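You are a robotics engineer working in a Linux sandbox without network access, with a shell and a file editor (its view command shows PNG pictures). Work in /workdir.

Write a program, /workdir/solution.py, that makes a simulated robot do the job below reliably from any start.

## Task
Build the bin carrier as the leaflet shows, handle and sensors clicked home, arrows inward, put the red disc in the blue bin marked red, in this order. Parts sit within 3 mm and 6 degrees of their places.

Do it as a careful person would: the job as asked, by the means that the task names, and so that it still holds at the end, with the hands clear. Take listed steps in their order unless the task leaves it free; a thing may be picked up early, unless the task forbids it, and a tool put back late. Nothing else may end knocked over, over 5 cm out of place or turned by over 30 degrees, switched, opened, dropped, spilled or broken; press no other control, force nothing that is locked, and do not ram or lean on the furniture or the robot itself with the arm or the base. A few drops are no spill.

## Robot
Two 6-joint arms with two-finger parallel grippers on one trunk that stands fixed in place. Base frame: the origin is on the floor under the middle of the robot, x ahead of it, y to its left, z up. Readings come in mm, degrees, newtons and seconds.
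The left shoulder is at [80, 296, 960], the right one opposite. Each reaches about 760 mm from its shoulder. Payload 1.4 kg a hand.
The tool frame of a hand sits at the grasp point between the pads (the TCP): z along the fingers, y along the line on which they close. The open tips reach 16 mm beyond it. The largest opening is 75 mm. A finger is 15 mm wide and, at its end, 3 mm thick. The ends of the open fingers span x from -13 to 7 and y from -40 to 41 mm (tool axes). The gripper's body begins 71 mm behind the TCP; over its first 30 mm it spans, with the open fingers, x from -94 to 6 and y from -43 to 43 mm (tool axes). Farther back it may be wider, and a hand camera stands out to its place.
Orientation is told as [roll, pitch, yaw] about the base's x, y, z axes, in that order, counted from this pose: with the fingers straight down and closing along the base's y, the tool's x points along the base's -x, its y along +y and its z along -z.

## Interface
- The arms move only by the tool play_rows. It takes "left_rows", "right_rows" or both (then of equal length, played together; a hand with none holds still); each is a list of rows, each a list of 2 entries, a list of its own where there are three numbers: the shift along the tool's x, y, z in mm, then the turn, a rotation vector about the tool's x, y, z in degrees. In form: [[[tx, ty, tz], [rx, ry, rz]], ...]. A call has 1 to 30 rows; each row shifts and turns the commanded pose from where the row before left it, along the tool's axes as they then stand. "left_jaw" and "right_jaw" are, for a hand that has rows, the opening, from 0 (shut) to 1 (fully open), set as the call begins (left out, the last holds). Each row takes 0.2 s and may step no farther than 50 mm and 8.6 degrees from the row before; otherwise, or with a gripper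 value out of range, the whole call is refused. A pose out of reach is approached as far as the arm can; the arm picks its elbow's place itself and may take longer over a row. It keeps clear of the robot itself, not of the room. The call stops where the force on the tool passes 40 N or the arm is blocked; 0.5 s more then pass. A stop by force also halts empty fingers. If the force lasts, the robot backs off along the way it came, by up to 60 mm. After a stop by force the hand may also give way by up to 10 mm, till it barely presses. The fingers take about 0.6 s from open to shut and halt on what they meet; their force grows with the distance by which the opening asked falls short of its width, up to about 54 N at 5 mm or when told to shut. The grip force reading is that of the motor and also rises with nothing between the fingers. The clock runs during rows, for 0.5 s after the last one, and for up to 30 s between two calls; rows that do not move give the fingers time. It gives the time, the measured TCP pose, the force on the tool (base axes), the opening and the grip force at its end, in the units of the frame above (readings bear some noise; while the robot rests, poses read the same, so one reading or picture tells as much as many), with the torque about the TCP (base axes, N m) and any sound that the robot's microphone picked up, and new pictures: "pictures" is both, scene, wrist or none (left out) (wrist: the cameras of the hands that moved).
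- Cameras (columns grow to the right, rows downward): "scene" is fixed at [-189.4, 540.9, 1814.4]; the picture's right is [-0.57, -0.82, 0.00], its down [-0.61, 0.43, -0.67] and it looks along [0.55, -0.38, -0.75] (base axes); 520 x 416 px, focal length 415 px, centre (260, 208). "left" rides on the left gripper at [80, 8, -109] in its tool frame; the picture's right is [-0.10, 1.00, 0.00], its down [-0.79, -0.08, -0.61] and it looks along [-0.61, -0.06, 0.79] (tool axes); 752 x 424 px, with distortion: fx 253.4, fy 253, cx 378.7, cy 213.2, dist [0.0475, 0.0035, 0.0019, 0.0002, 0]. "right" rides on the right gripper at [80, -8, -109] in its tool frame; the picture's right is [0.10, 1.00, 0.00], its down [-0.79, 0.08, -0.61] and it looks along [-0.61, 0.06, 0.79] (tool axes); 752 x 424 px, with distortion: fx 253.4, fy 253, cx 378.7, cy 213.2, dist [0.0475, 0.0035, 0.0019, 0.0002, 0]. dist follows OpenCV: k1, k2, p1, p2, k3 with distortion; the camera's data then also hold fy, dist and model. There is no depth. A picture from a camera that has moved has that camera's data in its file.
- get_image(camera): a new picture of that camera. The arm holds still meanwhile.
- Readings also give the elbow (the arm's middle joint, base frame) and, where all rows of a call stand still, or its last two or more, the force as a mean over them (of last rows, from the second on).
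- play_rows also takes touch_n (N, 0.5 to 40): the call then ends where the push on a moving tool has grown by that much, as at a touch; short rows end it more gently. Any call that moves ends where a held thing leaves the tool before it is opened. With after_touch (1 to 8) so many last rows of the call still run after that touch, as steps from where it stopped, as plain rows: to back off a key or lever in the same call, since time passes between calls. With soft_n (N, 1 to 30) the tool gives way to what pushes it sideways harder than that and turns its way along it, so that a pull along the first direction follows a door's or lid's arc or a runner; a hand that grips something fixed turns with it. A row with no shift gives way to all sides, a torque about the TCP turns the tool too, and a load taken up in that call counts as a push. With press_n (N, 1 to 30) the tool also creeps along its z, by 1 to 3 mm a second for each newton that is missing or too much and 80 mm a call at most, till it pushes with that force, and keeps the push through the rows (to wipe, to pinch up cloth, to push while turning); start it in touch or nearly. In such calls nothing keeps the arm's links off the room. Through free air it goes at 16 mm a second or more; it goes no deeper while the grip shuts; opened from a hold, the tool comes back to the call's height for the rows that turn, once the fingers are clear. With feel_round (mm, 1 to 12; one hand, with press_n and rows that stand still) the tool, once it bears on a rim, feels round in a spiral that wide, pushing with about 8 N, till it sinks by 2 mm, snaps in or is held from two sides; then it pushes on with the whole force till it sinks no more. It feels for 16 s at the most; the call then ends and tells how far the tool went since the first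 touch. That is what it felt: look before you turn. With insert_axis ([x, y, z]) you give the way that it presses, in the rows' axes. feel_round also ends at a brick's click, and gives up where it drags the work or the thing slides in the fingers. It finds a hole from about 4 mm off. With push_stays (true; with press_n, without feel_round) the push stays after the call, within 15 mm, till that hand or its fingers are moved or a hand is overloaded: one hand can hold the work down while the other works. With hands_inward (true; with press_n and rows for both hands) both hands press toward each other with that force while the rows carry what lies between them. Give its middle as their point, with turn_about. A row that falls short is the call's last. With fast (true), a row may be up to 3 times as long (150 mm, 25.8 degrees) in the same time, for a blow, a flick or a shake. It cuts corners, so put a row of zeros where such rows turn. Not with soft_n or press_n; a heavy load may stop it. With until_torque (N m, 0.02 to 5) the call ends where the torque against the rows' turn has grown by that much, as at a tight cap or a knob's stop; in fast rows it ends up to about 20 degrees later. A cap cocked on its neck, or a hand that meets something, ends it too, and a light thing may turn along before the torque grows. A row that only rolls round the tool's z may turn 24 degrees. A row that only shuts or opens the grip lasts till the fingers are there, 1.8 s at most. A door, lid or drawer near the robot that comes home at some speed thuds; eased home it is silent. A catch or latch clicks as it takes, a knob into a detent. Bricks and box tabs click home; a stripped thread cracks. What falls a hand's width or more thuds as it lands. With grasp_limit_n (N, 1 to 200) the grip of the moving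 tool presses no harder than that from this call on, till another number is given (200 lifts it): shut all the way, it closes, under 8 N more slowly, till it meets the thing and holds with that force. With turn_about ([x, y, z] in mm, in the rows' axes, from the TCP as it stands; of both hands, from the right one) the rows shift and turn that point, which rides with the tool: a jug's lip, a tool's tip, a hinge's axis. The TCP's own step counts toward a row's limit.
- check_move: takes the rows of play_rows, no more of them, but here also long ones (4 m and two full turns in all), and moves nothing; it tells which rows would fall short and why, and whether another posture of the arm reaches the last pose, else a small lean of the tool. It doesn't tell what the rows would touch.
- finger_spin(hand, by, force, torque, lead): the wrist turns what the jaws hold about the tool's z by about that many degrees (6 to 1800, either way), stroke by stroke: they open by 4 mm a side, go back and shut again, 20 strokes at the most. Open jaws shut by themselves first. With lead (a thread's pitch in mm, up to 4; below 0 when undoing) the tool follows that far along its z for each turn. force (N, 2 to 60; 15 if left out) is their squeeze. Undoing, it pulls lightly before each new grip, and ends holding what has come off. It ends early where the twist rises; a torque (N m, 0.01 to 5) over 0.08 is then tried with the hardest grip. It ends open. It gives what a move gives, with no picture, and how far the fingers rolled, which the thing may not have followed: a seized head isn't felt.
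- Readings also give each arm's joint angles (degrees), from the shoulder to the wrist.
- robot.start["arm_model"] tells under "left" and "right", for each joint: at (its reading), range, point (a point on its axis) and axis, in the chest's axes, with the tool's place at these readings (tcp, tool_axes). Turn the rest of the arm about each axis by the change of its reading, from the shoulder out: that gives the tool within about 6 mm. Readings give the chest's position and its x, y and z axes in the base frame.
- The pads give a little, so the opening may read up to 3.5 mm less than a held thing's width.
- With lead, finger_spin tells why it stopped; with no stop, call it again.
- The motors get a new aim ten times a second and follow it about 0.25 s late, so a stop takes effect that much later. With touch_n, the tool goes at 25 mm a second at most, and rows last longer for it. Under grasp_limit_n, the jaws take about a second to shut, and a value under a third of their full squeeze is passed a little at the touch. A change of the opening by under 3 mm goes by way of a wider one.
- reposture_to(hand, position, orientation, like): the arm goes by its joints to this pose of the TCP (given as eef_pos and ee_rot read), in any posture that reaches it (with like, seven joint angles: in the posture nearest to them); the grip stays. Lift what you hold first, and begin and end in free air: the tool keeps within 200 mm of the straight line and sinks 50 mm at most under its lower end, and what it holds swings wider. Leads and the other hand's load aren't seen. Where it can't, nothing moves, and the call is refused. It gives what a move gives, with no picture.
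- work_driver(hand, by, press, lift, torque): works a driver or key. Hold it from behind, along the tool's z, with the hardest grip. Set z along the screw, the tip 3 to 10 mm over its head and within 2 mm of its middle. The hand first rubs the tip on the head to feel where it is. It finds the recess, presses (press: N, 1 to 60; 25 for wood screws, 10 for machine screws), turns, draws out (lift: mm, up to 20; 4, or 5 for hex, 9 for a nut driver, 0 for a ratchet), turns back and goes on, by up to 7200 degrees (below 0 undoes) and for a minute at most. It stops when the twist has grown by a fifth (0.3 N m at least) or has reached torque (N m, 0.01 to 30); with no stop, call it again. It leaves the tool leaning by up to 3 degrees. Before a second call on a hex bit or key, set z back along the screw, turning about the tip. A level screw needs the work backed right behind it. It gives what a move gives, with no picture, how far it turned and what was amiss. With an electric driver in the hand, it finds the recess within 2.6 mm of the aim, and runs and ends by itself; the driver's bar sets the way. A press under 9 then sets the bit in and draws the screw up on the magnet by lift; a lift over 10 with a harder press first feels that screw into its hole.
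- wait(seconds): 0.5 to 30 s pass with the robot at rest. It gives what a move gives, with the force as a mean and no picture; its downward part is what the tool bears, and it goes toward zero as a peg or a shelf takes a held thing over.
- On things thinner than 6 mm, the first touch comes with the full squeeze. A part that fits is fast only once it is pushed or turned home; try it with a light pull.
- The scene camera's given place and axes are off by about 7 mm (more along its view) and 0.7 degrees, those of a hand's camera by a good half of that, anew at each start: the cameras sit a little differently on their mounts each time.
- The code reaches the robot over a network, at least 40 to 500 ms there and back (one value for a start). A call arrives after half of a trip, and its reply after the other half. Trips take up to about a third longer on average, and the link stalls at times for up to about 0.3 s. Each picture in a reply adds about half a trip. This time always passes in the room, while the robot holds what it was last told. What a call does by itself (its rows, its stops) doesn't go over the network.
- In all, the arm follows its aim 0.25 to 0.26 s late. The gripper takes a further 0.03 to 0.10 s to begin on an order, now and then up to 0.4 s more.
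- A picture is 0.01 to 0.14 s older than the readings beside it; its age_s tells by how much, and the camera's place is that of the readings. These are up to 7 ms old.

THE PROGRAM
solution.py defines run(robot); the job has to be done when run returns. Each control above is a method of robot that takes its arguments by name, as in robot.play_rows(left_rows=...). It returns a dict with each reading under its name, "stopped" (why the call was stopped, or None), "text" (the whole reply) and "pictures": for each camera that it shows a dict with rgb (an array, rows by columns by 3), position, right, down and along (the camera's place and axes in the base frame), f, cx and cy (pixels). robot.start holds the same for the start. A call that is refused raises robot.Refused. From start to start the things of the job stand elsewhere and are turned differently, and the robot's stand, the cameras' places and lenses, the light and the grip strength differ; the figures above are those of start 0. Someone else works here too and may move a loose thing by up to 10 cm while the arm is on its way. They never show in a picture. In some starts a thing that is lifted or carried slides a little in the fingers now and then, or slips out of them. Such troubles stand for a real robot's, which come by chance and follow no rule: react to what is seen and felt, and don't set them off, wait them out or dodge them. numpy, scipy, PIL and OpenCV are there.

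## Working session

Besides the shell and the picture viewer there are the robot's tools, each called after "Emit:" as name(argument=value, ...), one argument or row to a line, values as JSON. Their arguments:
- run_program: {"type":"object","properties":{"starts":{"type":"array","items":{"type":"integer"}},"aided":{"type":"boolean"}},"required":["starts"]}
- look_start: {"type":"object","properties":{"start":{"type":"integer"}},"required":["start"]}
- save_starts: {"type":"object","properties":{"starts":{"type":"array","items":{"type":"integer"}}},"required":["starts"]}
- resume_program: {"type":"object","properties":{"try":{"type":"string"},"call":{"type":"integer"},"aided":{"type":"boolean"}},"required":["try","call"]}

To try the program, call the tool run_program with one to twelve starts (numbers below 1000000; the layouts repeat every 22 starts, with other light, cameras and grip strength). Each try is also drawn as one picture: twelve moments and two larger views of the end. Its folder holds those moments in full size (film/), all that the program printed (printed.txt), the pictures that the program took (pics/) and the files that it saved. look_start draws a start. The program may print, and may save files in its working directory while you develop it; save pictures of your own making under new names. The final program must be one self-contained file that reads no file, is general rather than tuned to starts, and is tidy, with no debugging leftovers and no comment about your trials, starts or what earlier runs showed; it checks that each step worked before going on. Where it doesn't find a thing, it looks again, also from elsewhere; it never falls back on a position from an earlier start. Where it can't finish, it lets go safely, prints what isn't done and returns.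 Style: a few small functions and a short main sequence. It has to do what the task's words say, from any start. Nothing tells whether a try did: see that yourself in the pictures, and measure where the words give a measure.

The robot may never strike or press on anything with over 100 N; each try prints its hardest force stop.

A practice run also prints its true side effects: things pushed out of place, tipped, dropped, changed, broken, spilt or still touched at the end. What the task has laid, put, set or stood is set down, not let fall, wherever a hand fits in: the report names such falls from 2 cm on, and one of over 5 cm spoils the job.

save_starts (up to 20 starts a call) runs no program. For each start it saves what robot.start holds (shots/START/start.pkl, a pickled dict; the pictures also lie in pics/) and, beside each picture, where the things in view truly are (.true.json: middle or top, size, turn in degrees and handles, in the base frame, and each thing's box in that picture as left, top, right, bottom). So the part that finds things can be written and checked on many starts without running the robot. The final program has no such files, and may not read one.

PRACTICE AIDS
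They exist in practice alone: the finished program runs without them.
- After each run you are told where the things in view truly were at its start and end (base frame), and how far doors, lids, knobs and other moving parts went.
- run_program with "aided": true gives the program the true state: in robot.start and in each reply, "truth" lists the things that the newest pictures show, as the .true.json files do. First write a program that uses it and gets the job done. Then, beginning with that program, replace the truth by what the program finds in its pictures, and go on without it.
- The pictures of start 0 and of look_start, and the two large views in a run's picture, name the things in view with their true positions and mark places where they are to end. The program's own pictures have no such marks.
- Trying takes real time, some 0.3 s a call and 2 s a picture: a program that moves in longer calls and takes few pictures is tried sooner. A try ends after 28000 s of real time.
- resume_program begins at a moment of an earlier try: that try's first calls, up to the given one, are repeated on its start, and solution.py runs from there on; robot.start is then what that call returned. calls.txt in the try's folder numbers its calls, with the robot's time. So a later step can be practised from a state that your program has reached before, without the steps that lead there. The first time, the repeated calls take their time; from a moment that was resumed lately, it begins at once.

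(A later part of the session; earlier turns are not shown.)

View /workdir/pics/a.png

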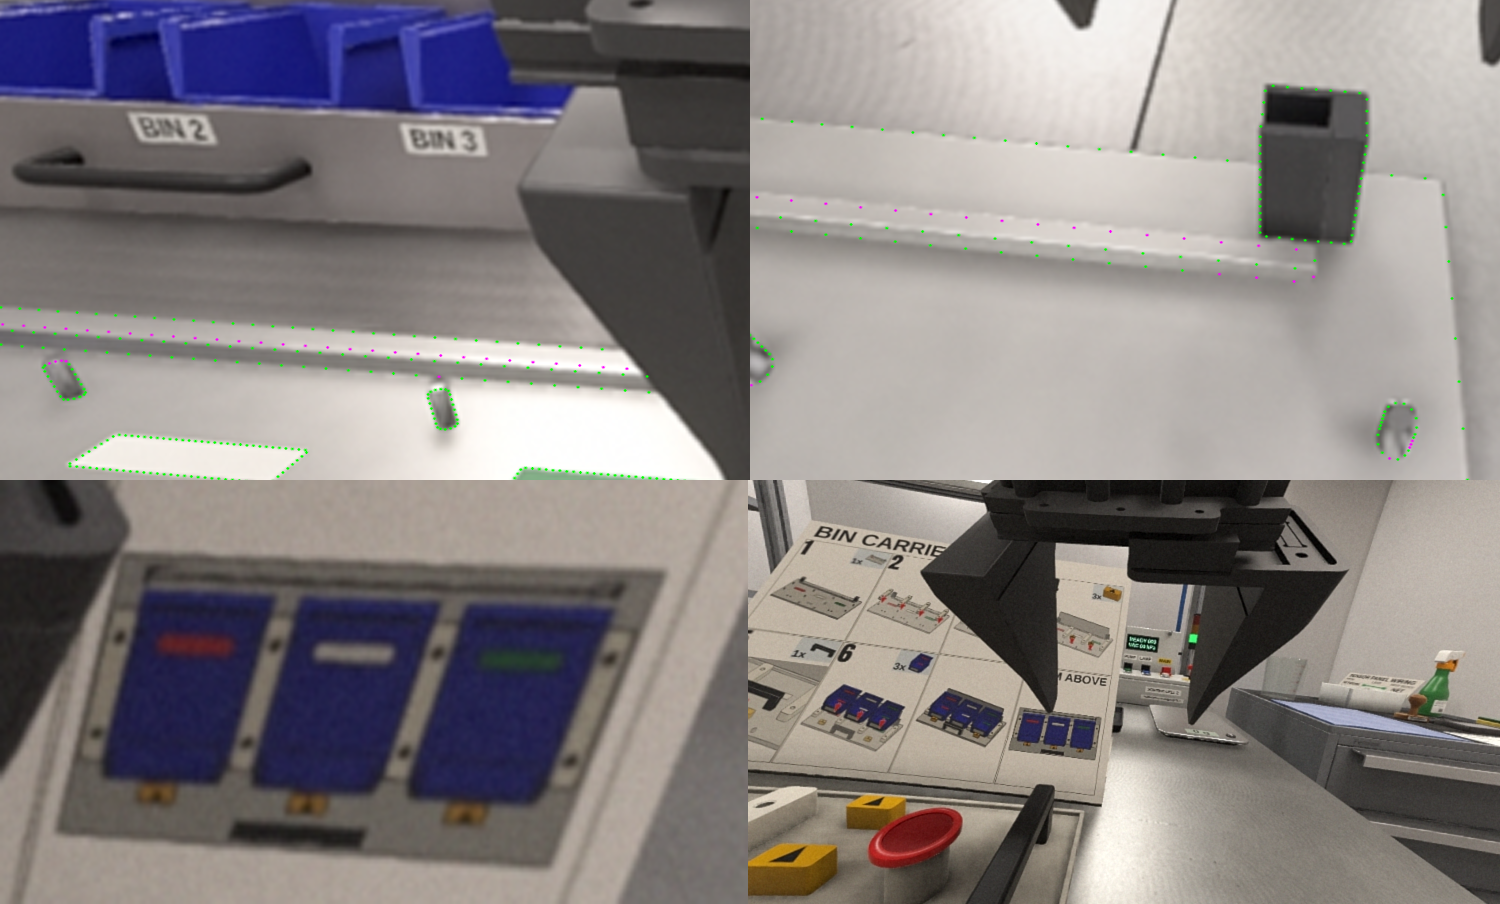

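```bash
cd /workdir && ls -la . src dev && cat dev/mk.sh && cat src/10_base.py src/20_shape.py src/30_models.py src/35_parts.py
```

```text
.:
total 84
drwxr-xr-x  9 agent agent  4096 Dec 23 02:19 .
drwxr-xr-x 22 root  root   4096 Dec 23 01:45 ..
drwxr-xr-x  2 agent agent  4096 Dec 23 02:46 __pycache__
drwxr-xr-x  2 agent agent  4096 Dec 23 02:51 dev
drwxr-xr-x  2 agent agent  4096 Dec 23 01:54 pics
drwxr-xr-x 17 agent agent  4096 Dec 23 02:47 runs
drwxr-xr-x 21 agent agent  4096 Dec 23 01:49 shots
-rw-r--r--  1 agent agent   665 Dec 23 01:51 show.py
-rw-r--r--  1 agent agent 43034 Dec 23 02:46 solution.py
drwxr-xr-x  2 agent agent  4096 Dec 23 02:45 src
drwxr-xr-x  3 agent agent  4096 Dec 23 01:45 start0

dev:
total 244
drwxr-xr-x 2 agent agent  4096 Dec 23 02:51 .
drwxr-xr-x 9 agent agent  4096 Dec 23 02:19 ..
-rw-r--r-- 1 agent agent  3842 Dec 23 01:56 ba0.py
-rw-r--r-- 1 agent agent   765 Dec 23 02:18 binP.pkl
-rw-r--r-- 1 agent agent  3185 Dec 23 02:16 binV.pkl
-rw-r--r-- 1 agent agent 31377 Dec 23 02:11 cal.pkl
-rw-r--r-- 1 agent agent 43371 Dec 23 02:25 cal2.pkl
-rw-r--r-- 1 agent agent   449 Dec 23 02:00 crop.py
-rw-r--r-- 1 agent agent   778 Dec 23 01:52 e1.py
-rw-r--r-- 1 agent agent  1264 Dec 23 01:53 e2.py
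-rw-r--r-- 1 agent agent  1250 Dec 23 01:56 e3.py
-rw-r--r-- 1 agent agent  1294 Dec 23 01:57 e4.py
-rw-r--r-- 1 agent agent  2221 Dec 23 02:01 e5.py
-rw-r--r-- 1 agent agent   666 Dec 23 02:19 e6.py
-rw-r--r-- 1 agent agent  2662 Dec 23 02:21 e7.py
-rw-r--r-- 1 agent agent  1136 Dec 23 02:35 e8.py
-rw-r--r-- 1 agent agent  1822 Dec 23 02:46 e9.py
-rw-r--r-- 1 agent agent  1191 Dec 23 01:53 kin.py
-rw-r--r-- 1 agent agent  2175 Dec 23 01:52 lib0.py
-rw-r--r-- 1 agent agent  3620 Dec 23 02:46 log.py
-rwxr-xr-x 1 agent agent   158 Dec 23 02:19 mk.sh
-rw-r--r-- 1 agent agent   357 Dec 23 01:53 mont.py
-rwxr-xr-x 1 agent agent   141 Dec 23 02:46 state.sh
-rw-r--r-- 1 agent agent   551 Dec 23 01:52 t0.py
-rw-r--r-- 1 agent agent   623 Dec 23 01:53 t1.py
-rw-r--r-- 1 agent agent   718 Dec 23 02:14 t10.py
-rw-r--r-- 1 agent agent  1832 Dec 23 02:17 t11.py
-rw-r--r-- 1 agent agent  1840 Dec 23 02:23 t12.py
-rw-r--r-- 1 agent agent  1308 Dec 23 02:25 t13.py
-rw-r--r-- 1 agent agent  1514 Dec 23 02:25 t14.py
-rw-r--r-- 1 agent agent   979 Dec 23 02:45 t15.py
-rw-r--r-- 1 agent agent  2291 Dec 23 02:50 t16.py
-rw-r--r-- 1 agent agent  1390 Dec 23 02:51 t17.py
-rw-r--r-- 1 agent agent  1352 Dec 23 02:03 t2.py
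-rw-r--r-- 1 agent agent   434 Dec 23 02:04 t3.py
-rw-r--r-- 1 agent agent  1732 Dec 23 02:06 t4.py
-rw-r--r-- 1 agent agent  2397 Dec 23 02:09 t5.py
-rw-r--r-- 1 agent agent  1157 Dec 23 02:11 t6.py
-rw-r--r-- 1 agent agent   312 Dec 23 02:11 t7.py
-rw-r--r-- 1 agent agent  2701 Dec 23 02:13 t8.py
-rw-r--r-- 1 agent agent  3020 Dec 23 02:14 t9.py
-rw-r--r-- 1 agent agent  4868 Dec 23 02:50 tools.py
-rw-r--r-- 1 agent agent   901 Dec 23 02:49 v.py

src:
total 60
drwxr-xr-x 2 agent agent 4096 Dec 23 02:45 .
drwxr-xr-x 9 agent agent 4096 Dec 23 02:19 ..
-rw-r--r-- 1 agent agent 2318 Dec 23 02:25 10_base.py
-rw-r--r-- 1 agent agent 4027 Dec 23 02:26 20_shape.py
-rw-r--r-- 1 agent agent 3356 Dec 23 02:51 30_models.py
-rw-r--r-- 1 agent agent 1506 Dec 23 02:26 35_parts.py
-rw-r--r-- 1 agent agent 7732 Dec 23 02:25 40_vision.py
-rw-r--r-- 1 agent agent 2356 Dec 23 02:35 45_search.py
-rw-r--r-- 1 agent agent 2165 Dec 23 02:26 50_kin.py
-rw-r--r-- 1 agent agent 4323 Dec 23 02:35 60_arm.py
-rw-r--r-- 1 agent agent 6364 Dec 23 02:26 70_bench.py
-rw-r--r-- 1 agent agent 3451 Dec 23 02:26 80_work.py
#!/bin/bash
# usage: mk.sh [dev files...]  -> solution.py = src/* + dev files
cd /workdir; cat src/*.py "$@" > solution.py; python3 -m py_compile solution.py
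"""Builds the bin carrier of the leaflet and lays the red disc in the red bin.

Every part is found by fitting its edges in the hand cameras' pictures, and is
steered onto its place by comparing it with the plate in the same picture.
Units: mm, degrees, newtons. Poses are 4 x 4 matrices in the base frame.
"""
import copy
import functools
import itertools

import cv2
import numpy as np
from scipy.optimize import least_squares
from scipy.spatial import ConvexHull
from scipy.spatial.transform import Rotation

inv, norm = np.linalg.inv, np.linalg.norm


class Trouble(Exception):
    """A step did not work."""


# ---------------------------------------------------------------- poses

def frame(x=0, y=0, z=0, roll=0, pitch=0, yaw=0):
    pose = np.eye(4)
    pose[:3, :3] = Rotation.from_euler("xyz", [roll, pitch, yaw], degrees=True).as_matrix()
    pose[:3, 3] = x, y, z
    return pose


def tool(x, y, z, lean=0, yaw=0, roll=0):
    """A hand's pose: fingers down, leaning away from the camera by `lean`."""
    return frame(x, y, z, roll, -lean, yaw) @ np.diag([-1.0, 1, -1, 1])


def nudged(pose, shift=(0, 0, 0), turn=(0, 0, 0)):
    """The pose shifted, and turned about its own origin, in base axes."""
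    out = pose.copy()
    out[:3, :3] = Rotation.from_rotvec(turn, degrees=True).as_matrix() @ pose[:3, :3]
    out[:3, 3] += shift
    return out


def raised(pose, height):
    return nudged(pose, (0, 0, height))


def gap(start, end):
    """The shift and the turn that nudge one pose into another."""
    turn = Rotation.from_matrix(end[:3, :3] @ start[:3, :3].T).as_rotvec(degrees=True)
    return end[:3, 3] - start[:3, 3], turn


def line(start, end, step):
    """Poses along the straight way to `end`, at most `step` mm and a fifth as many degrees apart."""
    shift, turn = gap(start, end)
    count = int(max(norm(shift), 5 * norm(turn)) / step) + 1
    return [nudged(start, shift * k / count, turn * k / count) for k in range(1, count + 1)]


def apply(pose, points):
    return np.asarray(points, float) @ pose[:3, :3].T + pose[:3, 3]


def yaw_of(pose):
    return np.degrees(np.arctan2(pose[1, 0], pose[0, 0]))


def tilt_of(pose):
    return np.degrees(np.arccos(np.clip(pose[2, 2], -1, 1)))


def unit(vectors):
    return vectors / (norm(vectors, axis=-1, keepdims=True) + 1e-9)


# ---------------------------------------------------------------- shapes

FIXED = (1e-3,) * 6
GREY = np.ones(3) / 3
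COLOURS = {"red": (1, -.5, -.5), "green": (-1, 1, 0), "blue": (-.5, -.5, 1), "yellow": (.5, .5, -1),
           "white": GREY, "black": -GREY, "steel": (0, 0, 0)}


class Solid:
    """A convex piece of one colour, with sample points along its edges."""

    def __init__(self, corners, colour, step=3.0, hides=True, creases=False, on="steel"):
        self.corners = corners = np.array(corners, float)
        hull = ConvexHull(corners)
        self.planes = np.unique(hull.equations.round(5), axis=0) if hides else np.zeros((0, 4))
        self.contrast = np.subtract(COLOURS[colour], COLOURS[on])
        rows = []
        for face, neighbours in enumerate(hull.neighbors if step else []):
            for k, other in enumerate(neighbours):
                one, two = hull.equations[[face, other], :3]
                a, b = corners[np.delete(hull.simplices[face], k)]
                if face < other and one @ two < 0.9999 and norm(b - a) > 0.5:
                    count = int(np.ceil(norm(b - a) / step))
                    rows += [np.r_[a + (b - a) * (i + .5) / count, unit(b - a), one, two, self.contrast,
                                   creases and one @ two < 0.3] for i in range(count)]
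        self.samples = np.array(rows).reshape(-1, 16)


class Body:
    """A shape at a pose; `doubt` is how far off the pose may be (x, y, z, and turns about them)."""

    def __init__(self, name, solids):
        self.name, self.solids, self.pose, self.doubt = name, solids, None, FIXED
        self.samples = np.vstack([solid.samples for solid in solids])
        self.corners = np.vstack([solid.corners for solid in solids])
        points = np.vstack([self.corners, self.samples[:, :3]])
        self.points = points[np.unique(points // 6, axis=0, return_index=True)[1]]
        self.middle = (self.corners.min(0) + self.corners.max(0)) / 2
        self.radius = norm(self.corners - self.middle, axis=1).max()
        self.support, self.seen = 0.0, 0

    def at(self, pose, doubt=FIXED):
        twin = copy.copy(self)
        twin.pose, twin.doubt = pose, doubt
        return twin

    def centre(self):
        return apply(self.pose, self.middle)

    def bottom(self):
        return apply(self.pose, self.corners)[:, 2].min()


def clearance(movers, obstacles):
    """The least distance between two groups of bodies, told up to 30 mm."""
    least = 30.0
    for pair in itertools.product(movers, obstacles):
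        if norm(pair[0].centre() - pair[1].centre()) < pair[0].radius + pair[1].radius + least:
            for one, other in (pair, pair[::-1]):
                points = apply(inv(other.pose) @ one.pose, one.points)
                points = points[(np.abs(points - other.middle) < np.ptp(other.corners, axis=0) / 2 + 30).all(1)]
                for planes in (solid.planes for solid in other.solids if len(solid.planes) and len(points)):
                    least = min(least, (points @ planes[:, :3].T + planes[:, 3]).max(1).min())
    return least


def prism(outline, low, high):
    return [(x, y, z) for x, y in outline for z in (low, high)]


def box(xs, ys, zs):
    return list(itertools.product(xs, ys, zs))


def circle(x, y, radius, count=12):
    angles = np.arange(count) * 2 * np.pi / count
    return np.c_[x + radius * np.cos(angles), y + radius * np.sin(angles)]


def rounded(half_x, half_y, radius, y=0):
    """The outline of a rectangle with round corners."""
    return [(sx * (half_x - radius + radius * np.cos(a)), y + sy * (half_y - radius + radius * np.sin(a)))
            for sx in (-1, 1) for sy in (-1, 1) for a in np.radians([0, 45, 90])]


def mark(outline, z, colour, on="steel", step=2.0):
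    """A flat mark on a level face."""
    return Solid(prism(outline, z, z + 0.05), colour, step, hides=False, on=on)


def stripe(x, y, half_x=8, half_y=30):
    return np.array(list(itertools.product((x - half_x, x + half_x), (y - half_y, y + half_y))))


BENCH, TRAY, DECK = 850.0, 856.0, 862.0
BAYS = {"red": 124.0, "white": 0.0, "green": -124.0}
GUIDE_X, GUIDE_YS, SENSOR_X, HANDLE_X, SLOT_X = 10.6, (-186.0, -62.0, 62.0, 186.0), -66.4, -90.4, 88.6


def plate_shape():
    solids = [Solid(box((-101, 101), (-199, 199), (-9, 0)), "steel", 8, hides=False, creases=True)]
    solids += [mark(stripe(18.6, y), 0, colour) for colour, y in BAYS.items()]
    solids += [Solid(box((83, 94), (side * 157.3, side * 177.8), (0, 39)), "black") for side in (-1, 1)]
    pins = [(GUIDE_X + dx, y, 3, 10.5) for y in GUIDE_YS for dx in (-35, 35)]
    pins += [(SENSOR_X, y + dy, 2, 5) for y in BAYS.values() for dy in (-9, 9)]
    pins += [(HANDLE_X, y, 3, 8) for y in (-45, 45)]
    return solids + [Solid(prism(circle(x, y, r), 0, h), "black", 2, hides=False) for x, y, r, h in pins]


@functools.lru_cache
def hand_body(width):
    sections = [(16, -8, -0.4, -0.2, 2.3), (0, -25, 1, 0.4, 4.5), (-20, -48, 2, 2.2, 10.2),
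                (-42, -85, 4, 7.5, 20.1), (-72, -94, 4, 8, 26)]
    rings = [[(6, near, z), (6, back, z), (x, far, z), (x, back, z)] for z, x, near, far, back in sections]
    camera, palm = box((60, 118), (-30, 30), (-150, -95)), box((-94, 7), (-44, 44), (-130, -63))
    solids = [Solid(camera, "black", 0), Solid(palm, "black", 0)]
    for side, k in itertools.product((-1, 1), range(4)):
        corners = [(x, side * (y + 0.512 * width), z) for x, y, z in rings[k] + rings[k + 1]]
        solids.append(Solid(corners, "black", 2 if k < 3 else 0))
    return Body("hand", solids)


def guide_shape():
    outline = rounded(55, 11, 4.5)
    holes = [mark(circle(x, 0, 3.3), 20, "black", step=1.8) for x in (-35, 35)]
    return [Solid(prism(outline, 0, 20), "steel", 6), mark(outline, 20, "white", step=3)] + holes


def sensor_shape():
    arrow = mark([(6, 0), (-4.8, 5.4), (-4.8, -5.4)], 18, "black", "yellow")
    return [Solid(prism(rounded(7, 15, 2), 0.7, 18), "yellow", 2, creases=True), arrow]


def handle_shape():
    bar = [(x, y, z + 33.7) for x, z in rounded(7.8, 6.3, 2) for y in (-53, 53)]
    return [Solid(bar, "black")] + [Solid(prism(rounded(7.8, 8.8, 2, y), 1, 28), "black") for y in (-45, 45)]


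def disc_shape():
    return [Solid(prism(circle(0, 0, 19.6, 32), 0, 5.5), "red")]


def bin_shape(colour):
    profile = [(59, 2), (59, 68), (-50, 68), (-63, 41), (-63, 3)]
    pieces = [box((57, 59), (-45, 45), (2, 78)), box((57, 66.5), (-52.4, 52.4), (72, 78)),
              box((-44, 57.7), (-49.2, 49.2), (0, 1.2)), box((-66.4, -60), (-43.8, 43.8), (3.5, 41)),
              box((-60, -28), (-43, 43), (1, 2.5)) + box([-60], (-43, 43), [20])]
    for side in (-1, 1):
        pieces += [[(x, side * y, z) for x, z in profile for y in (42.5, 44.8)],
                   box((-48.5, 66.5), (side * 44, side * 52.4), (68.5, 77.4)),
                   box((-49, -46), (side * 44, side * 53), [74]) + box((-66, -63), (side * 43, side * 48), [41])]
    labels = [(prism(stripe(31.8, 0, 6.3), 1.25, 1.3), colour), (box((56.45, 56.5), (-30, 30), (43.3, 58.6)), colour),
              (box((-66.55, -66.5), (-31, 31), (12.6, 28.4)), "white")]
    return [Solid(piece, "blue", 4) for piece in pieces] + [Solid(*label, 3, False, on="blue") for label in labels]


def shield_shape():
    return [Solid([(x, y, z + 50) for y, z in rounded(170, 50, 3) for x in (-1.5, 1.5)], "steel", 4)]


class Part(Body):
    """A thing of the job.

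    sign: its colour, height and flat patches as seen from above.
    grips: (the hand's pose on the part, the part's width there, the opening on the way), the best first.
    twins: the turns about its upright that leave it the same.
    """

    def __init__(self, name, solids, sign, grips=(), twins=(0,), level=TRAY):
        super().__init__(name, solids)
        self.sign, self.grips, self.twins, self.level = sign, grips, twins, level
        self.seat = None


PLATE = Part("plate", plate_shape(), ("green", 0, [(stripe(18.6, -124), 1), (stripe(18.6, 124), -1)]), level=DECK)
GUIDE = Part("guide", guide_shape(),
             ("white", 20, [(stripe(0, 0, 55, 11), 1), (circle(35, 0, 3.5), -2), (circle(-35, 0, 3.5), -2)]),
             [(frame(yaw=turn) @ tool(-7, 0, 21, lean), 22, 38) for lean in (15, 25) for turn in (0, 180)], (0, 180))
SENSOR = Part("sensor", sensor_shape(), ("yellow", 12, [(stripe(0, 0, 10, 16), 1)]),
              [(tool(-5, 0, 21, lean), 30, 44) for lean in (10, 20, 28)])
HANDLE = Part("handle", handle_shape(), ("black", 34, [(stripe(0, 0, 10, 54), 1)]),
              [(frame(yaw=turn) @ tool(-8, 0, 37, lean), 16, 34) for lean in (20, 10, 30) for turn in (90, -90)], (0, 180))
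DISC = Part("disc", disc_shape(), ("red", 4, [(circle(0, 0, 20), 1)]), level=888)
BINS = {colour: Part(colour + " bin", bin_shape(colour), (colour, 51, [(stripe(56, 0), 1)])) for colour in BAYS}
SHIELD = Part("shield", shield_shape(), None)
```

```bash
cd /workdir && cat src/40_vision.py src/45_search.py src/50_kin.py
```

```text
# ---------------------------------------------------------------- vision

class View:
    """A hand camera's picture without distortion; `pose` is that of the hand which took it."""

    def __init__(self, picture, pose, mount, hand):
        self.pose, self.mount, self.hand, self.doubt = pose, mount, hand, FIXED
        self.lens = np.array([[picture["f"], 0, picture["cx"]], [0, picture["fy"], picture["cy"]], [0, 0, 1]])
        rgb = picture["rgb"].astype(np.float32)
        size = rgb.shape[1::-1]
        u, v = cv2.initUndistortRectifyMap(self.lens, np.array(picture["dist"], float), None, self.lens,
                                           size, cv2.CV_32FC1)
        self.rgb = cv2.remap(rgb, u, v, cv2.INTER_CUBIC, borderMode=cv2.BORDER_REPLICATE)
        self.valid = ((u > 2) & (v > 2) & (u < size[0] - 3) & (v < size[1] - 3)).astype(np.float32)
        self.smooth = cv2.GaussianBlur(self.rgb, (0, 0), 0.7)

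    def eye(self):
        return self.pose @ self.mount

    def project(self, points):
        local = apply(inv(self.eye()), points)
        return (local / np.maximum(local[..., 2:], 1e-2))[..., :2] @ self.lens[:2, :2] + self.lens[:2, 2]

    def hits(self, points, things):
        """For each solid of (pose, solids) things: how far along the sight lines it begins, and its colour."""
        eye, entries, colours = self.eye()[:3, 3], [], []
        for pose, solids in things:
            start, rays = apply(inv(pose), eye), (points - eye) @ pose[:3, :3]
            for solid in (solid for solid in solids if len(solid.planes)):
                slope = solid.planes[:, :3] @ rays.T + 1e-9
                cross = -(solid.planes[:, :3] @ start + solid.planes[:, 3])[:, None] / slope
                enter, leave = np.where(slope < 0, cross, 0).max(0), np.where(slope > 0, cross, np.inf).min(0)
                entries.append(np.where(enter < leave, enter, np.inf))
                colours.append(solid.contrast)
        return np.array(entries), np.array(colours)


def lookup(image, pixels):
    pixels = np.clip(pixels, -9, 9999).astype(np.float32)
    return cv2.remap(image, pixels[..., 0], pixels[..., 1], cv2.INTER_LINEAR)


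def visible_edges(view, body, others):
    """The edge samples that should show: point on the body, outward normal in the picture, contrast."""
    spot, along, one, two, contrast, crease = np.split(body.samples, [3, 6, 9, 12, 15], axis=1)
    eye = apply(inv(body.pose), view.eye()[:3, 3])
    sight = spot - eye
    front_one, front_two = (sight * one).sum(1) < 0, (sight * two).sum(1) < 0
    rim = front_one != front_two
    outward = unit(np.cross(sight, along))
    outward *= np.sign((outward * (one + two)).sum(1, keepdims=True) + 1e-9)
    beside = spot + outward * norm(sight, axis=1, keepdims=True) * 0.01
    points = apply(body.pose, spot)
    keep = rim | (front_one & front_two & (crease[:, 0] > 0))
    keep &= lookup(view.valid, view.project(points)[None])[0] > 0.99
    keep = np.flatnonzero(keep)
    things = [(other.pose, other.solids) for other in others] + [(view.pose, view.hand)]
    entries, colours = view.hits(apply(body.pose, np.r_[spot[keep], beside[keep]]), things)
    direct, past = np.split(entries, 2, axis=1)
    alike = unit(colours) @ unit(contrast[keep]).T > 0.99
    hidden = (direct < 0.998) | (rim[keep] & ((past < 0.93) | (alike & (past < np.inf))))
    keep = keep[~hidden.any(0)]
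    pixels = view.project(points[keep])
    normal = unit(view.project(apply(body.pose, spot[keep] + along[keep] * 0.1)) - pixels)[:, ::-1] * (1, -1)
    normal *= np.sign((normal * (view.project(apply(body.pose, beside[keep])) - pixels)).sum(1, keepdims=True))
    return spot[keep], normal, contrast[keep] * rim[keep, None]


def seek_edges(view, pixels, normal, contrast, reach):
    """For each sample: the offset along its normal of the likeliest edge, and how clear that is (0 to 1)."""
    steps = np.arange(-reach - 2, reach + 3)
    track = pixels[:, None] + normal[:, None] * steps[:, None]
    side = normal[:, None, ::-1] * (1, -1)
    strip = sum(lookup(view.smooth, track + side * k) for k in (-1, 0, 1)) / 3
    fall = strip[:, :-2] - strip[:, 2:]
    signed = np.einsum("nsc,nc->ns", fall, contrast)
    strength = np.where(contrast.any(1)[:, None], signed, np.abs(fall).mean(2))
    before, here, after = strength[:, :-2], strength[:, 1:-1], strength[:, 2:]
    clear = np.where((here >= before) & (here > after), np.maximum(here - 2, 0), 0)
    clear /= 8 + 0.08 * strip[:, 2:-2].mean(2)
    best = (np.sqrt(clear) * np.exp(-(steps[2:-2] / (reach + 1)) ** 2)).argmax(1)
    at = np.arange(len(best)), best
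    bend = np.minimum(before[at] - 2 * here[at] + after[at], -1e-6)
    return steps[2:-2][best] + np.clip((before[at] - after[at]) / (2 * bend), -.5, .5), np.tanh(clear[at])


def edge_equations(view, body, edges, reach):
    """Weighted linear equations that pull the body's edges onto those of the picture."""
    spot, normal, contrast = edges
    points = apply(body.pose, spot)
    pixels = view.project(points)
    offset, clear = seek_edges(view, pixels, normal, contrast, reach)
    slope = np.stack([((view.project(points + 0.01 * axis) - pixels) * normal).sum(1) * 100
                      for axis in np.eye(3)], axis=1)
    by_body, by_view = (np.c_[slope, np.radians(np.cross(points - thing.pose[:3, 3], slope))]
                        for thing in (body, view))
    return by_body, -by_view, offset, clear


def weakest_share(directions, found):
    """The share of the edges that were found, taken in the direction in which it is least."""
    directions = unit(directions)
    share = inv(directions.T @ directions + 0.5 * np.eye(2)) @ (directions.T * found) @ directions
    return np.linalg.eigvals(share).real.min()


def fit(views, bodies, others=(), reach=12):
    """Moves views and bodies, within their doubts, till the edges agree; notes each body's support."""
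    things = list(views) + list(bodies)
    first = [thing.pose for thing in things]
    stiffness = np.concatenate([thing.doubt for thing in things]) ** -2.0
    pairs = list(itertools.product(range(len(views)), range(len(views), len(things))))
    for count, reach in enumerate([r for r in (24, 24, 18, 12, 12, 8, 6, 4, 3, 2, 2) if r <= reach]):
        if count % 2 == 0:
            edges = [visible_edges(things[i], things[j], list(bodies) + list(others)) for i, j in pairs]
        rows = [np.zeros((0, len(stiffness) + 3))]
        for (i, j), found in zip(pairs, edges):
            if len(found[0]):
                block = np.zeros((len(found[0]), len(stiffness) + 3))
                block[:, 6 * j:6 * j + 6], block[:, 6 * i:6 * i + 6], block[:, -3], block[:, -2] = \
                    edge_equations(things[i], things[j], found, reach)
                block[:, -1] = j
                rows.append(block)
        rows = np.vstack(rows)
        slopes, offset, clear, owner = rows[:, :-3], rows[:, -3], rows[:, -2], rows[:, -1]
        back = np.concatenate([np.concatenate(gap(thing.pose, pose)) for thing, pose in zip(things, first)])
        left = offset
        for spread in (0.7 * reach, 0.35 * reach, 0.25 * reach):
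            weighted = slopes.T * clear / (1 + (left / spread) ** 2) / (0.5 * reach) ** 2
            step = np.linalg.solve(weighted @ slopes + np.diag(stiffness), weighted @ offset + stiffness * back)
            left = offset - slopes @ step
        for thing, change in zip(things, step.reshape(-1, 2, 3)):
            thing.pose = nudged(thing.pose, *change)
    for j, body in enumerate(bodies, len(views)):
        found = ((np.abs(left) < 1.2) & (clear > 0.25))[owner == j]
        body.seen, body.support = found.sum(), weakest_share(slopes[owner == j, 6 * j:6 * j + 2], found)


def colour_map(view, colour):
    """How much each pixel has of a colour; the hand and the picture's rim count as plain."""
    light = view.smooth.mean(2) + 20
    amount = np.maximum(view.smooth @ np.float32(COLOURS[colour]) / light - 0.25, 0)
    if colour in ("white", "black"):
        amount = np.log(light) * sum(COLOURS[colour])
    free = view.valid.copy()
    for solid in view.hand:
        outline = cv2.convexHull(view.project(apply(view.pose, solid.corners)).astype(np.int32))
        cv2.fillConvexPoly(free, outline, 0)
    free = cv2.erode(free, np.ones((7, 7)))
    return ((amount - np.median(amount[free > 0])) * free).astype(np.float32)


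def candidates(view, sign, around, span, turns, count):
    """The poses near `around` at which the picture, seen from above, best shows a part's flat sign."""
    colour, height, patches = sign
    amount, cell = colour_map(view, colour), 1.5
    corners = np.vstack([outline for outline, _ in patches])
    low = corners.min(0) - 8
    template = np.zeros(((corners.max(0) + 8 - low) / cell).astype(int)[::-1] + 1, np.float32)
    for outline, value in patches:
        cv2.fillConvexPoly(template, cv2.convexHull(np.int32(np.round((outline - low) / cell))), value)
    template = cv2.GaussianBlur(template - template.mean(), (0, 0), 1)
    size = np.array(template.shape[::-1]) + int(2 * span / cell)
    peaks = []
    for turn in turns:
        pose = around @ frame(yaw=turn)
        plane = inv(view.eye()) @ pose @ frame(*(low - span), height)
        above = cv2.warpPerspective(amount, view.lens @ (plane[:3, [0, 1, 3]] * (cell, cell, 1)), size,
                                    flags=cv2.WARP_INVERSE_MAP | cv2.INTER_LINEAR)
        match = np.maximum(cv2.matchTemplate(above, template, cv2.TM_CCORR), 0)
        match = np.sqrt(match) * np.maximum(cv2.matchTemplate(above, template, cv2.TM_CCOEFF_NORMED), 0)
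        for row, column in np.argwhere((match == cv2.dilate(match, np.ones((9, 9)))) & (match > 0.3 * match.max())):
            peaks.append((match[row, column], pose, column * cell - span, row * cell - span))
    poses = []
    for _, pose, x, y in sorted(peaks, key=lambda peak: -peak[0])[:40 * count]:
        pose = pose @ frame(x, y)
        if all(norm(pose[:3, 3] - other[:3, 3]) > 12 for other in poses):
            poses.append(pose)
    return poses[:count]


# ---------------------------------------------------------------- kinematics

UPPER, FORE, BEND, WRIST, PALM, CRANK = 264.0, 252.2, 13.76, 74.0, 166.0, 44.3
LIMITS = np.array([[-147, 172], [-87, 117], [BEND + 8, 174], [-87.5, 87.5], [3, 177], [-117, 117]])
SPRINGS = np.radians([80, 80, 80, 10, 10, 10]) * 1000


def forward(sign, joints):
    """The tool's pose for six joint angles; sign is 1 for the right arm and -1 for the left."""
    swing, shoulder, elbow, wrist, wave, roll = joints
    return (frame(60, -300 * sign, 960, yaw=sign * swing) @ frame(20, pitch=shoulder)
            @ frame(z=UPPER, pitch=elbow - BEND) @ frame(z=FORE, pitch=wrist + BEND)
            @ frame(z=WRIST, roll=sign * (wave - 90)) @ frame(z=PALM, yaw=sign * roll) @ frame(CRANK))


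def joints_for(sign, pose):
    """The joint angles of a pose; out of reach, the elbow's angle falls below its limit."""
    across, fingers = pose[:3, 0], pose[:3, 2]
    x, y, z = pose[:3, 3] - PALM * fingers - CRANK * across - (60, -300 * sign, 960)
    swing = np.arctan2(y, x)
    out, aside = np.array([np.cos(swing), np.sin(swing), 0]), np.array([-np.sin(swing), np.cos(swing), 0])
    pitch = np.arctan2(fingers @ out, fingers[2]) % (2 * np.pi)
    far, high = np.hypot(x, y) - 20 - WRIST * np.sin(pitch), z - WRIST * np.cos(pitch)
    cosine = (far ** 2 + high ** 2 - UPPER ** 2 - FORE ** 2) / (2 * UPPER * FORE)
    elbow = np.arccos(np.clip(cosine, -1, 1))
    shoulder = np.arctan2(far, high) - np.arctan2(FORE * np.sin(elbow), UPPER + FORE * np.cos(elbow))
    elbow += np.radians(BEND) - max(cosine - 1, 0)
    level = out * np.cos(pitch) - (0, 0, np.sin(pitch))
    roll = np.arctan2(np.cross(level, across) @ fingers, level @ across)
    wave = np.pi / 2 - sign * np.arcsin(np.clip(fingers @ aside, -1, 1))
    return np.degrees([sign * swing, shoulder, elbow, pitch - shoulder - elbow, wave, sign * roll])


def joint_effects(sign, joints):
    """How the tool shifts and turns for one degree of each joint (a 6 x 6 matrix)."""
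    here = forward(sign, joints)
    return np.array([np.concatenate(gap(here, forward(sign, joints + step))) for step in 0.01 * np.eye(6)]).T * 100
```

```bash
cd /workdir && cat src/60_arm.py src/70_bench.py src/80_work.py
```

```text
# ---------------------------------------------------------------- arms

STILL = [[0, 0, 0], [0, 0, 0]]


class Arm:
    """One arm. `read` and `aim` are poses as the motors know them; `pose` is where the hand truly is."""

    def __init__(self, robot, side):
        self.robot, self.side, self.sign = robot, side, 1 if side == "right" else -1
        self.errors, self.local = np.zeros(9), np.zeros((2, 3))
        self.held, self.grip = None, None
        self.note(robot.start)
        self.aim = self.read
        self.mount = self.find_mount(robot.start["pictures"][side])

    def note(self, reply):
        self.read = frame(*reply[self.side + "_eef_pos"], *reply[self.side + "_ee_rot"]) @ tool(0, 0, 0)
        self.width = reply[self.side + "_gripper_width"]
        if self.held:
            self.held.pose = self.pose @ inv(self.grip)

    def find_mount(self, picture):
        """Where the camera truly sits on the hand, from how it sees the fingers."""
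        told = np.eye(4)
        told[:3] = np.transpose([picture[key] for key in ("right", "down", "along", "position")])
        told[:3, :3] = Rotation.from_matrix(told[:3, :3]).as_matrix()
        view = View(picture, np.eye(4), inv(self.read) @ told, [])
        hand = hand_body(self.width).at(np.eye(4), (6, 6, 6, .3, .3, .3))
        hand.solids = hand.solids[1:]
        fit([view], [hand], reach=24)
        return inv(hand.pose) @ view.mount

    def corrected(self, read, errors):
        """The true pose for a reading, given six offsets of the joints and a shift."""
        return nudged(forward(self.sign, joints_for(self.sign, read) + errors[:6]), errors[6:])

    @property
    def pose(self):
        return nudged(self.corrected(self.read, self.errors), *self.local)

    def joints(self, pose):
        """The motors' angles that truly bring the hand to a pose."""
        return joints_for(self.sign, nudged(pose, -self.errors[6:] - self.local[0], -self.local[1])) - self.errors[:6]

    def margin(self, pose):
        """By how many degrees the joints stay within their limits at a pose."""
        return ((self.joints(pose)[:, None] - LIMITS) * (1, -1)).min()

    def bodies(self, pose):
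        """The hand, and what it holds, at a pose."""
        return [hand_body(round(self.width)).at(pose)] + ([self.held.at(pose @ inv(self.grip))] if self.held else [])

    def aim_for(self, pose, push=(0, 0, 0)):
        """The aim that keeps the springy arm at a pose while it pushes with a force."""
        joints = self.joints(pose)
        joints += np.degrees(joint_effects(self.sign, joints)[:3].T @ push) / SPRINGS
        return forward(self.sign, np.clip(joints, *LIMITS.T))

    def rows_through(self, aims, step):
        rows = []
        for aim in aims:
            for pose in line(self.aim, aim, step):
                rows.append([(self.aim[:3, :3].T @ change).tolist() for change in gap(self.aim, pose)])
                self.aim = pose
        return rows

    def play(self, aims, step=30, **options):
        """Moves through aims; tells what was heard and said."""
        rows, text = self.rows_through(aims, step), ""
        for first in range(0, len(rows), 30):
            reply = self.robot.play_rows(**{self.side + "_rows": rows[first:first + 30]}, **options)
            self.note(reply)
            text += reply["text"]
            if reply["stopped"]:
                self.aim = self.read
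                raise Trouble(reply["stopped"])
        return text

    def move(self, pose, step=30, push=(0, 0, 0)):
        return self.play([self.aim_for(pose, push)], step)

    def settle(self, pose, within=1.5, tries=4):
        """Moves to a pose, and makes up for the joints' friction."""
        aim = pose
        for _ in range(tries):
            self.move(aim, 15)
            shift, turn = gap(self.pose, pose)
            if norm(shift * (1, 1, 0.6)) < within:
                break
            aim = nudged(aim, 0.7 * shift, 0.7 * turn)
        return aim

    def jaw(self, width, **options):
        self.play([self.aim] * 2, **{self.side + "_jaw": width / 75}, **options)

    def view(self):
        picture = self.robot.get_image(camera=self.side)["pictures"][self.side]
        return View(picture, self.corrected(self.read, self.errors), self.mount, hand_body(self.width).solids[1:])


# ---------------------------------------------------------------- looking

RESTING, LOOSE, HELD = (2, 2, .3, .05, .05, 1.5), (8, 8, 2, .5, .5, 6), (1.5, 1.5, 1.5, 3, 3, 3)


def is_sure(body):
    return body.support > 0.55 and body.seen > 25


class Bench:
    """The two arms, and all things found so far."""

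    def __init__(self, robot):
        self.robot, self.parts = robot, []
        self.arms = self.right, self.left = Arm(robot, "right"), Arm(robot, "left")

    def resting(self):
        return [part for part in self.parts if all(part is not arm.held for arm in self.arms)]

    def look(self, arm):
        """Takes a picture, and brings the hand's pose, the things in view and the grip up to date."""
        view = arm.view()
        told, held = view.pose, [arm.held] if arm.held else []
        parts, view.doubt = self.resting(), (3, 3, 3, 1, 1, 1)
        for reach in (18, 6):
            trials = [part.at(part.pose, RESTING) for part in parts]
            fit([view], trials, [part for part in self.parts if part not in parts], reach)
            for part, trial in zip(parts, trials):
                part.seen, part.support = trial.seen, trial.support
                if is_sure(part) and reach == 6:
                    part.pose = trial.pose
            parts = list(filter(is_sure, parts))
        if parts:
            arm.local = np.array(gap(told, view.pose))
        view.pose, view.doubt = arm.pose, FIXED
        for part in held:
            part.pose, part.doubt = view.pose @ inv(arm.grip), HELD
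            fit([view], [part], self.resting())
            if is_sure(part):
                arm.grip = inv(part.pose) @ view.pose
        return view

    def spot(self, view, kind, around, span):
        """The things of a kind that a picture shows near a pose and that aren't known yet, the clearest first."""
        found = []
        turns = range(-90, 90, 6) if kind.radius < 70 else range(-15, 16, 3)
        for pose in candidates(view, kind.sign, around, span, turns, 8):
            for turn in (0, 180)[:3 - len(kind.twins)]:
                trial = kind.at(pose @ frame(yaw=turn), LOOSE)
                for reach in (18, 8):
                    fit([view], [trial], self.parts, reach)
                found += [trial] * bool(is_sure(trial))
        new = []
        for part in sorted(found, key=lambda part: -part.seen * part.support):
            if clearance([part], self.parts + new) > -3 and all(norm(part.centre() - other.centre()) > 10 for other in self.parts + new):
                new.append(part)
        return new

    def route(self, arm, goal, height):
        """Joint angles up to a height, across, and down to a pose, and the least clearance on the way across."""
        ends = []
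        for pose in (arm.pose, goal):
            way = [pose] + line(pose, raised(pose, max(height - pose[2, 3], 0)), 25)
            ends.append([np.clip(arm.joints(pose), *LIMITS.T) for pose in way])
        up, down = ends
        across = np.linspace(up[-1], down[-1], int(np.abs(up[-1] - down[-1]).max() / 3) + 2)
        other = self.arms[arm is self.right]
        obstacles = self.resting() + other.bodies(other.pose)
        poses = [arm.corrected(forward(arm.sign, joints), arm.errors) for joints in across]
        return up[1:-1] + list(across) + down[-2::-1], min(clearance(arm.bodies(pose), obstacles) for pose in poses)

    def travel(self, arm, goal):
        """Takes the hand to a pose by the lowest way that is clear."""
        best = None, -np.inf
        for height in np.arange(min(arm.pose[2, 3], goal[2, 3]), 1150, 12):
            best = max(best, self.route(arm, goal, height), key=lambda route: route[1])
            if best[1] > 14:
                break
        arm.play([forward(arm.sign, joints) for joints in best[0]], 40)

    def park(self, arm):
        self.travel(arm, tool(270, -330 * arm.sign, 1000, 10))

    def calibrate(self):
        """Finds the plate, and from it how far each arm truly is from its readings."""
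        sights = []
        for arm in self.arms:
            for x, y, z, lean, yaw in [(420, 150, 975, 10, 0), (400, 40, 960, 12, 0), (400, 110, 950, 8, -35)]:
                arm.move(tool(x, -arm.sign * y, z, lean, -arm.sign * yaw))
                view = arm.view()
                trials = [PLATE.at(pose, (10, 10, 10, 4, 4, 4))
                          for pose in candidates(view, PLATE.sign, frame(495, -10, DECK), 100, range(-16, 17, 2), 3)]
                for trial, reach in itertools.product(trials, (24, 12)):
                    fit([view], [trial], reach=reach)
                plate = max(filter(is_sure, trials), key=lambda trial: trial.seen, default=None)
                if plate:
                    sights.append((arm, arm.read, inv(plate.pose) @ view.pose))
            arm.move(tool(270, -200 * arm.sign, 1000, 10))
            self.park(arm)

        def misfit(values):
            plate, errors = frame(*values[:2], DECK, yaw=values[2]), dict(zip(self.arms, values[3:].reshape(2, 9)))
            gaps = [np.concatenate(gap(arm.corrected(read, errors[arm]), plate @ hand)) / (1, 1, 1, .2, .2, .2)
                    for arm, read, hand in sights]
            return np.concatenate(gaps + [error / (.5, .5, .5, 3, 3, 3, 8, 8, 8) for error in errors.values()])

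        values = least_squares(misfit, np.r_[500, np.zeros(20)]).x
        self.right.errors, self.left.errors = values[3:].reshape(2, 9)
        self.plate = PLATE.at(frame(*values[:2], DECK, yaw=values[2]))
        self.parts.append(self.plate)

    def survey(self, arm, kinds, around, viewpoints):
        """Finds a thing for each of the listed kinds."""
        missing = list(kinds)
        for viewpoint in viewpoints:
            self.travel(arm, viewpoint)
            view = self.look(arm)
            for kind in dict.fromkeys(missing):
                for part in self.spot(view, kind, frame(*around, kind.level), 240)[:missing.count(kind)]:
                    part.pose = frame(*part.pose[:2, 3], kind.level, yaw=yaw_of(part.pose))
                    self.parts.append(part)
                    missing.remove(kind)
            if not missing:
                return
        raise Trouble("not found: " + ", ".join(kind.name for kind in missing))

    def all(self, kind):
        return [part for part in self.parts if part.name == kind.name]


def slide_plate(bench, grips, goal):
    """Drags the plate to a pose with the hands that hold it at `grips`."""
    plate, force = bench.plate, 5.0
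    for _ in range(60):
        spots = np.array([[grips[arm][:2, 3], arm.pose[:2, 3]] for arm in grips])
        (a, b), middle = spots[1] - spots[0], spots.mean(0)
        yaw = np.degrees(np.arctan2(b[1], b[0]) - np.arctan2(a[1], a[0]))
        before, plate.pose = plate.pose, frame(*middle[1], DECK, yaw=yaw) @ frame(*-middle[0])
        ways = {arm: gap(plate.pose @ grip, goal @ grip)[0] for arm, grip in grips.items()}
        longest = max(map(norm, ways.values()))
        log('slide', force, plate.pose, [gap(plate.pose @ grips[arm], arm.pose) for arm in grips], [arm.width for arm in grips])
        if longest < 6:
            return
        force = np.clip(force + 0.12 * (10 - norm(gap(before, plate.pose)[0])), 3, 14)
        ahead = line(plate.pose, goal, 20)[0]
        rows = {arm.side + "_rows": arm.rows_through([arm.aim_for(ahead @ grip, force * ways[arm] / longest)], 12)
                for arm, grip in grips.items()}
        count = max(map(len, rows.values()))
        reply = bench.robot.play_rows(**{key: some + [STILL] * (count - len(some)) for key, some in rows.items()})
        for arm in grips:
            arm.note(reply)


def draw_plate(bench):
    plate = bench.plate
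    grips = {arm: tool(GUIDE_X - 39, -186 * arm.sign, 20, 18) for arm in bench.arms}
    for arm, grip in grips.items():
        arm.jaw(24)
        bench.travel(arm, raised(plate.pose @ grip, 25))
        bench.look(arm)
        arm.settle(plate.pose @ grip)
        arm.jaw(0)
    slide_plate(bench, grips, frame(395, plate.pose[1, 3], DECK))
    for arm in grips:
        arm.move(arm.pose)
        arm.jaw(24)
        arm.move(raised(arm.pose, 50))
        bench.look(arm)
        bench.park(arm)


def pick(bench, arm, part, grip, width, opening):
    arm.jaw(opening)
    bench.travel(arm, raised(part.pose @ grip, 30))
    bench.look(arm)
    arm.settle(part.pose @ grip)
    arm.jaw(0)
    bench.look(arm)
    arm.held, arm.grip = part, inv(part.pose) @ arm.pose
    log('grip', arm.width, gap(grip, arm.grip))
    arm.move(raised(arm.pose, 20))


def seat(bench, arm, place, pins, opening):
    part, plate = arm.held, bench.plate
    hand = lambda height: raised(plate.pose @ place, height) @ arm.grip
    where = lambda: gap(plate.pose @ place, part.pose)
    bench.travel(arm, hand(pins + 12))
    for attempt in range(4):
        arm.move(hand(pins + 5), 15)
        bench.look(arm)
        log('over', where(), part.support, part.seen)
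        aim = arm.settle(hand(pins + 2), 0.8, 8)
        log('settled', where())
        arm.move(raised(aim, -7), 4)
        log('lowered', where())
        if where()[0][2] > pins - 2.5:
            turns = np.arange(1, 25)
            arm.play([arm.aim_for(nudged(aim, (r * np.cos(a), r * np.sin(a), -5)), (0, 0, -2)) for r, a in zip(1 + turns / 6, turns * np.pi / 4)])
            log('rubbed', where())
        if where()[0][2] < pins - 2.5:
            break
    for force in (3, 8, 15, 25):
        text = arm.move(hand(0), 10, (0, 0, -force))
        log('press', force, where(), [t for t in text.split('\n') if 'sound' in t or 'click' in t])
    arm.move(arm.pose)
    arm.jaw(opening)
    arm.held = None
    arm.move(raised(arm.pose, 30))
    part.pose = plate.pose @ place
    bench.look(arm)
    log('done', where(), part.support)
```

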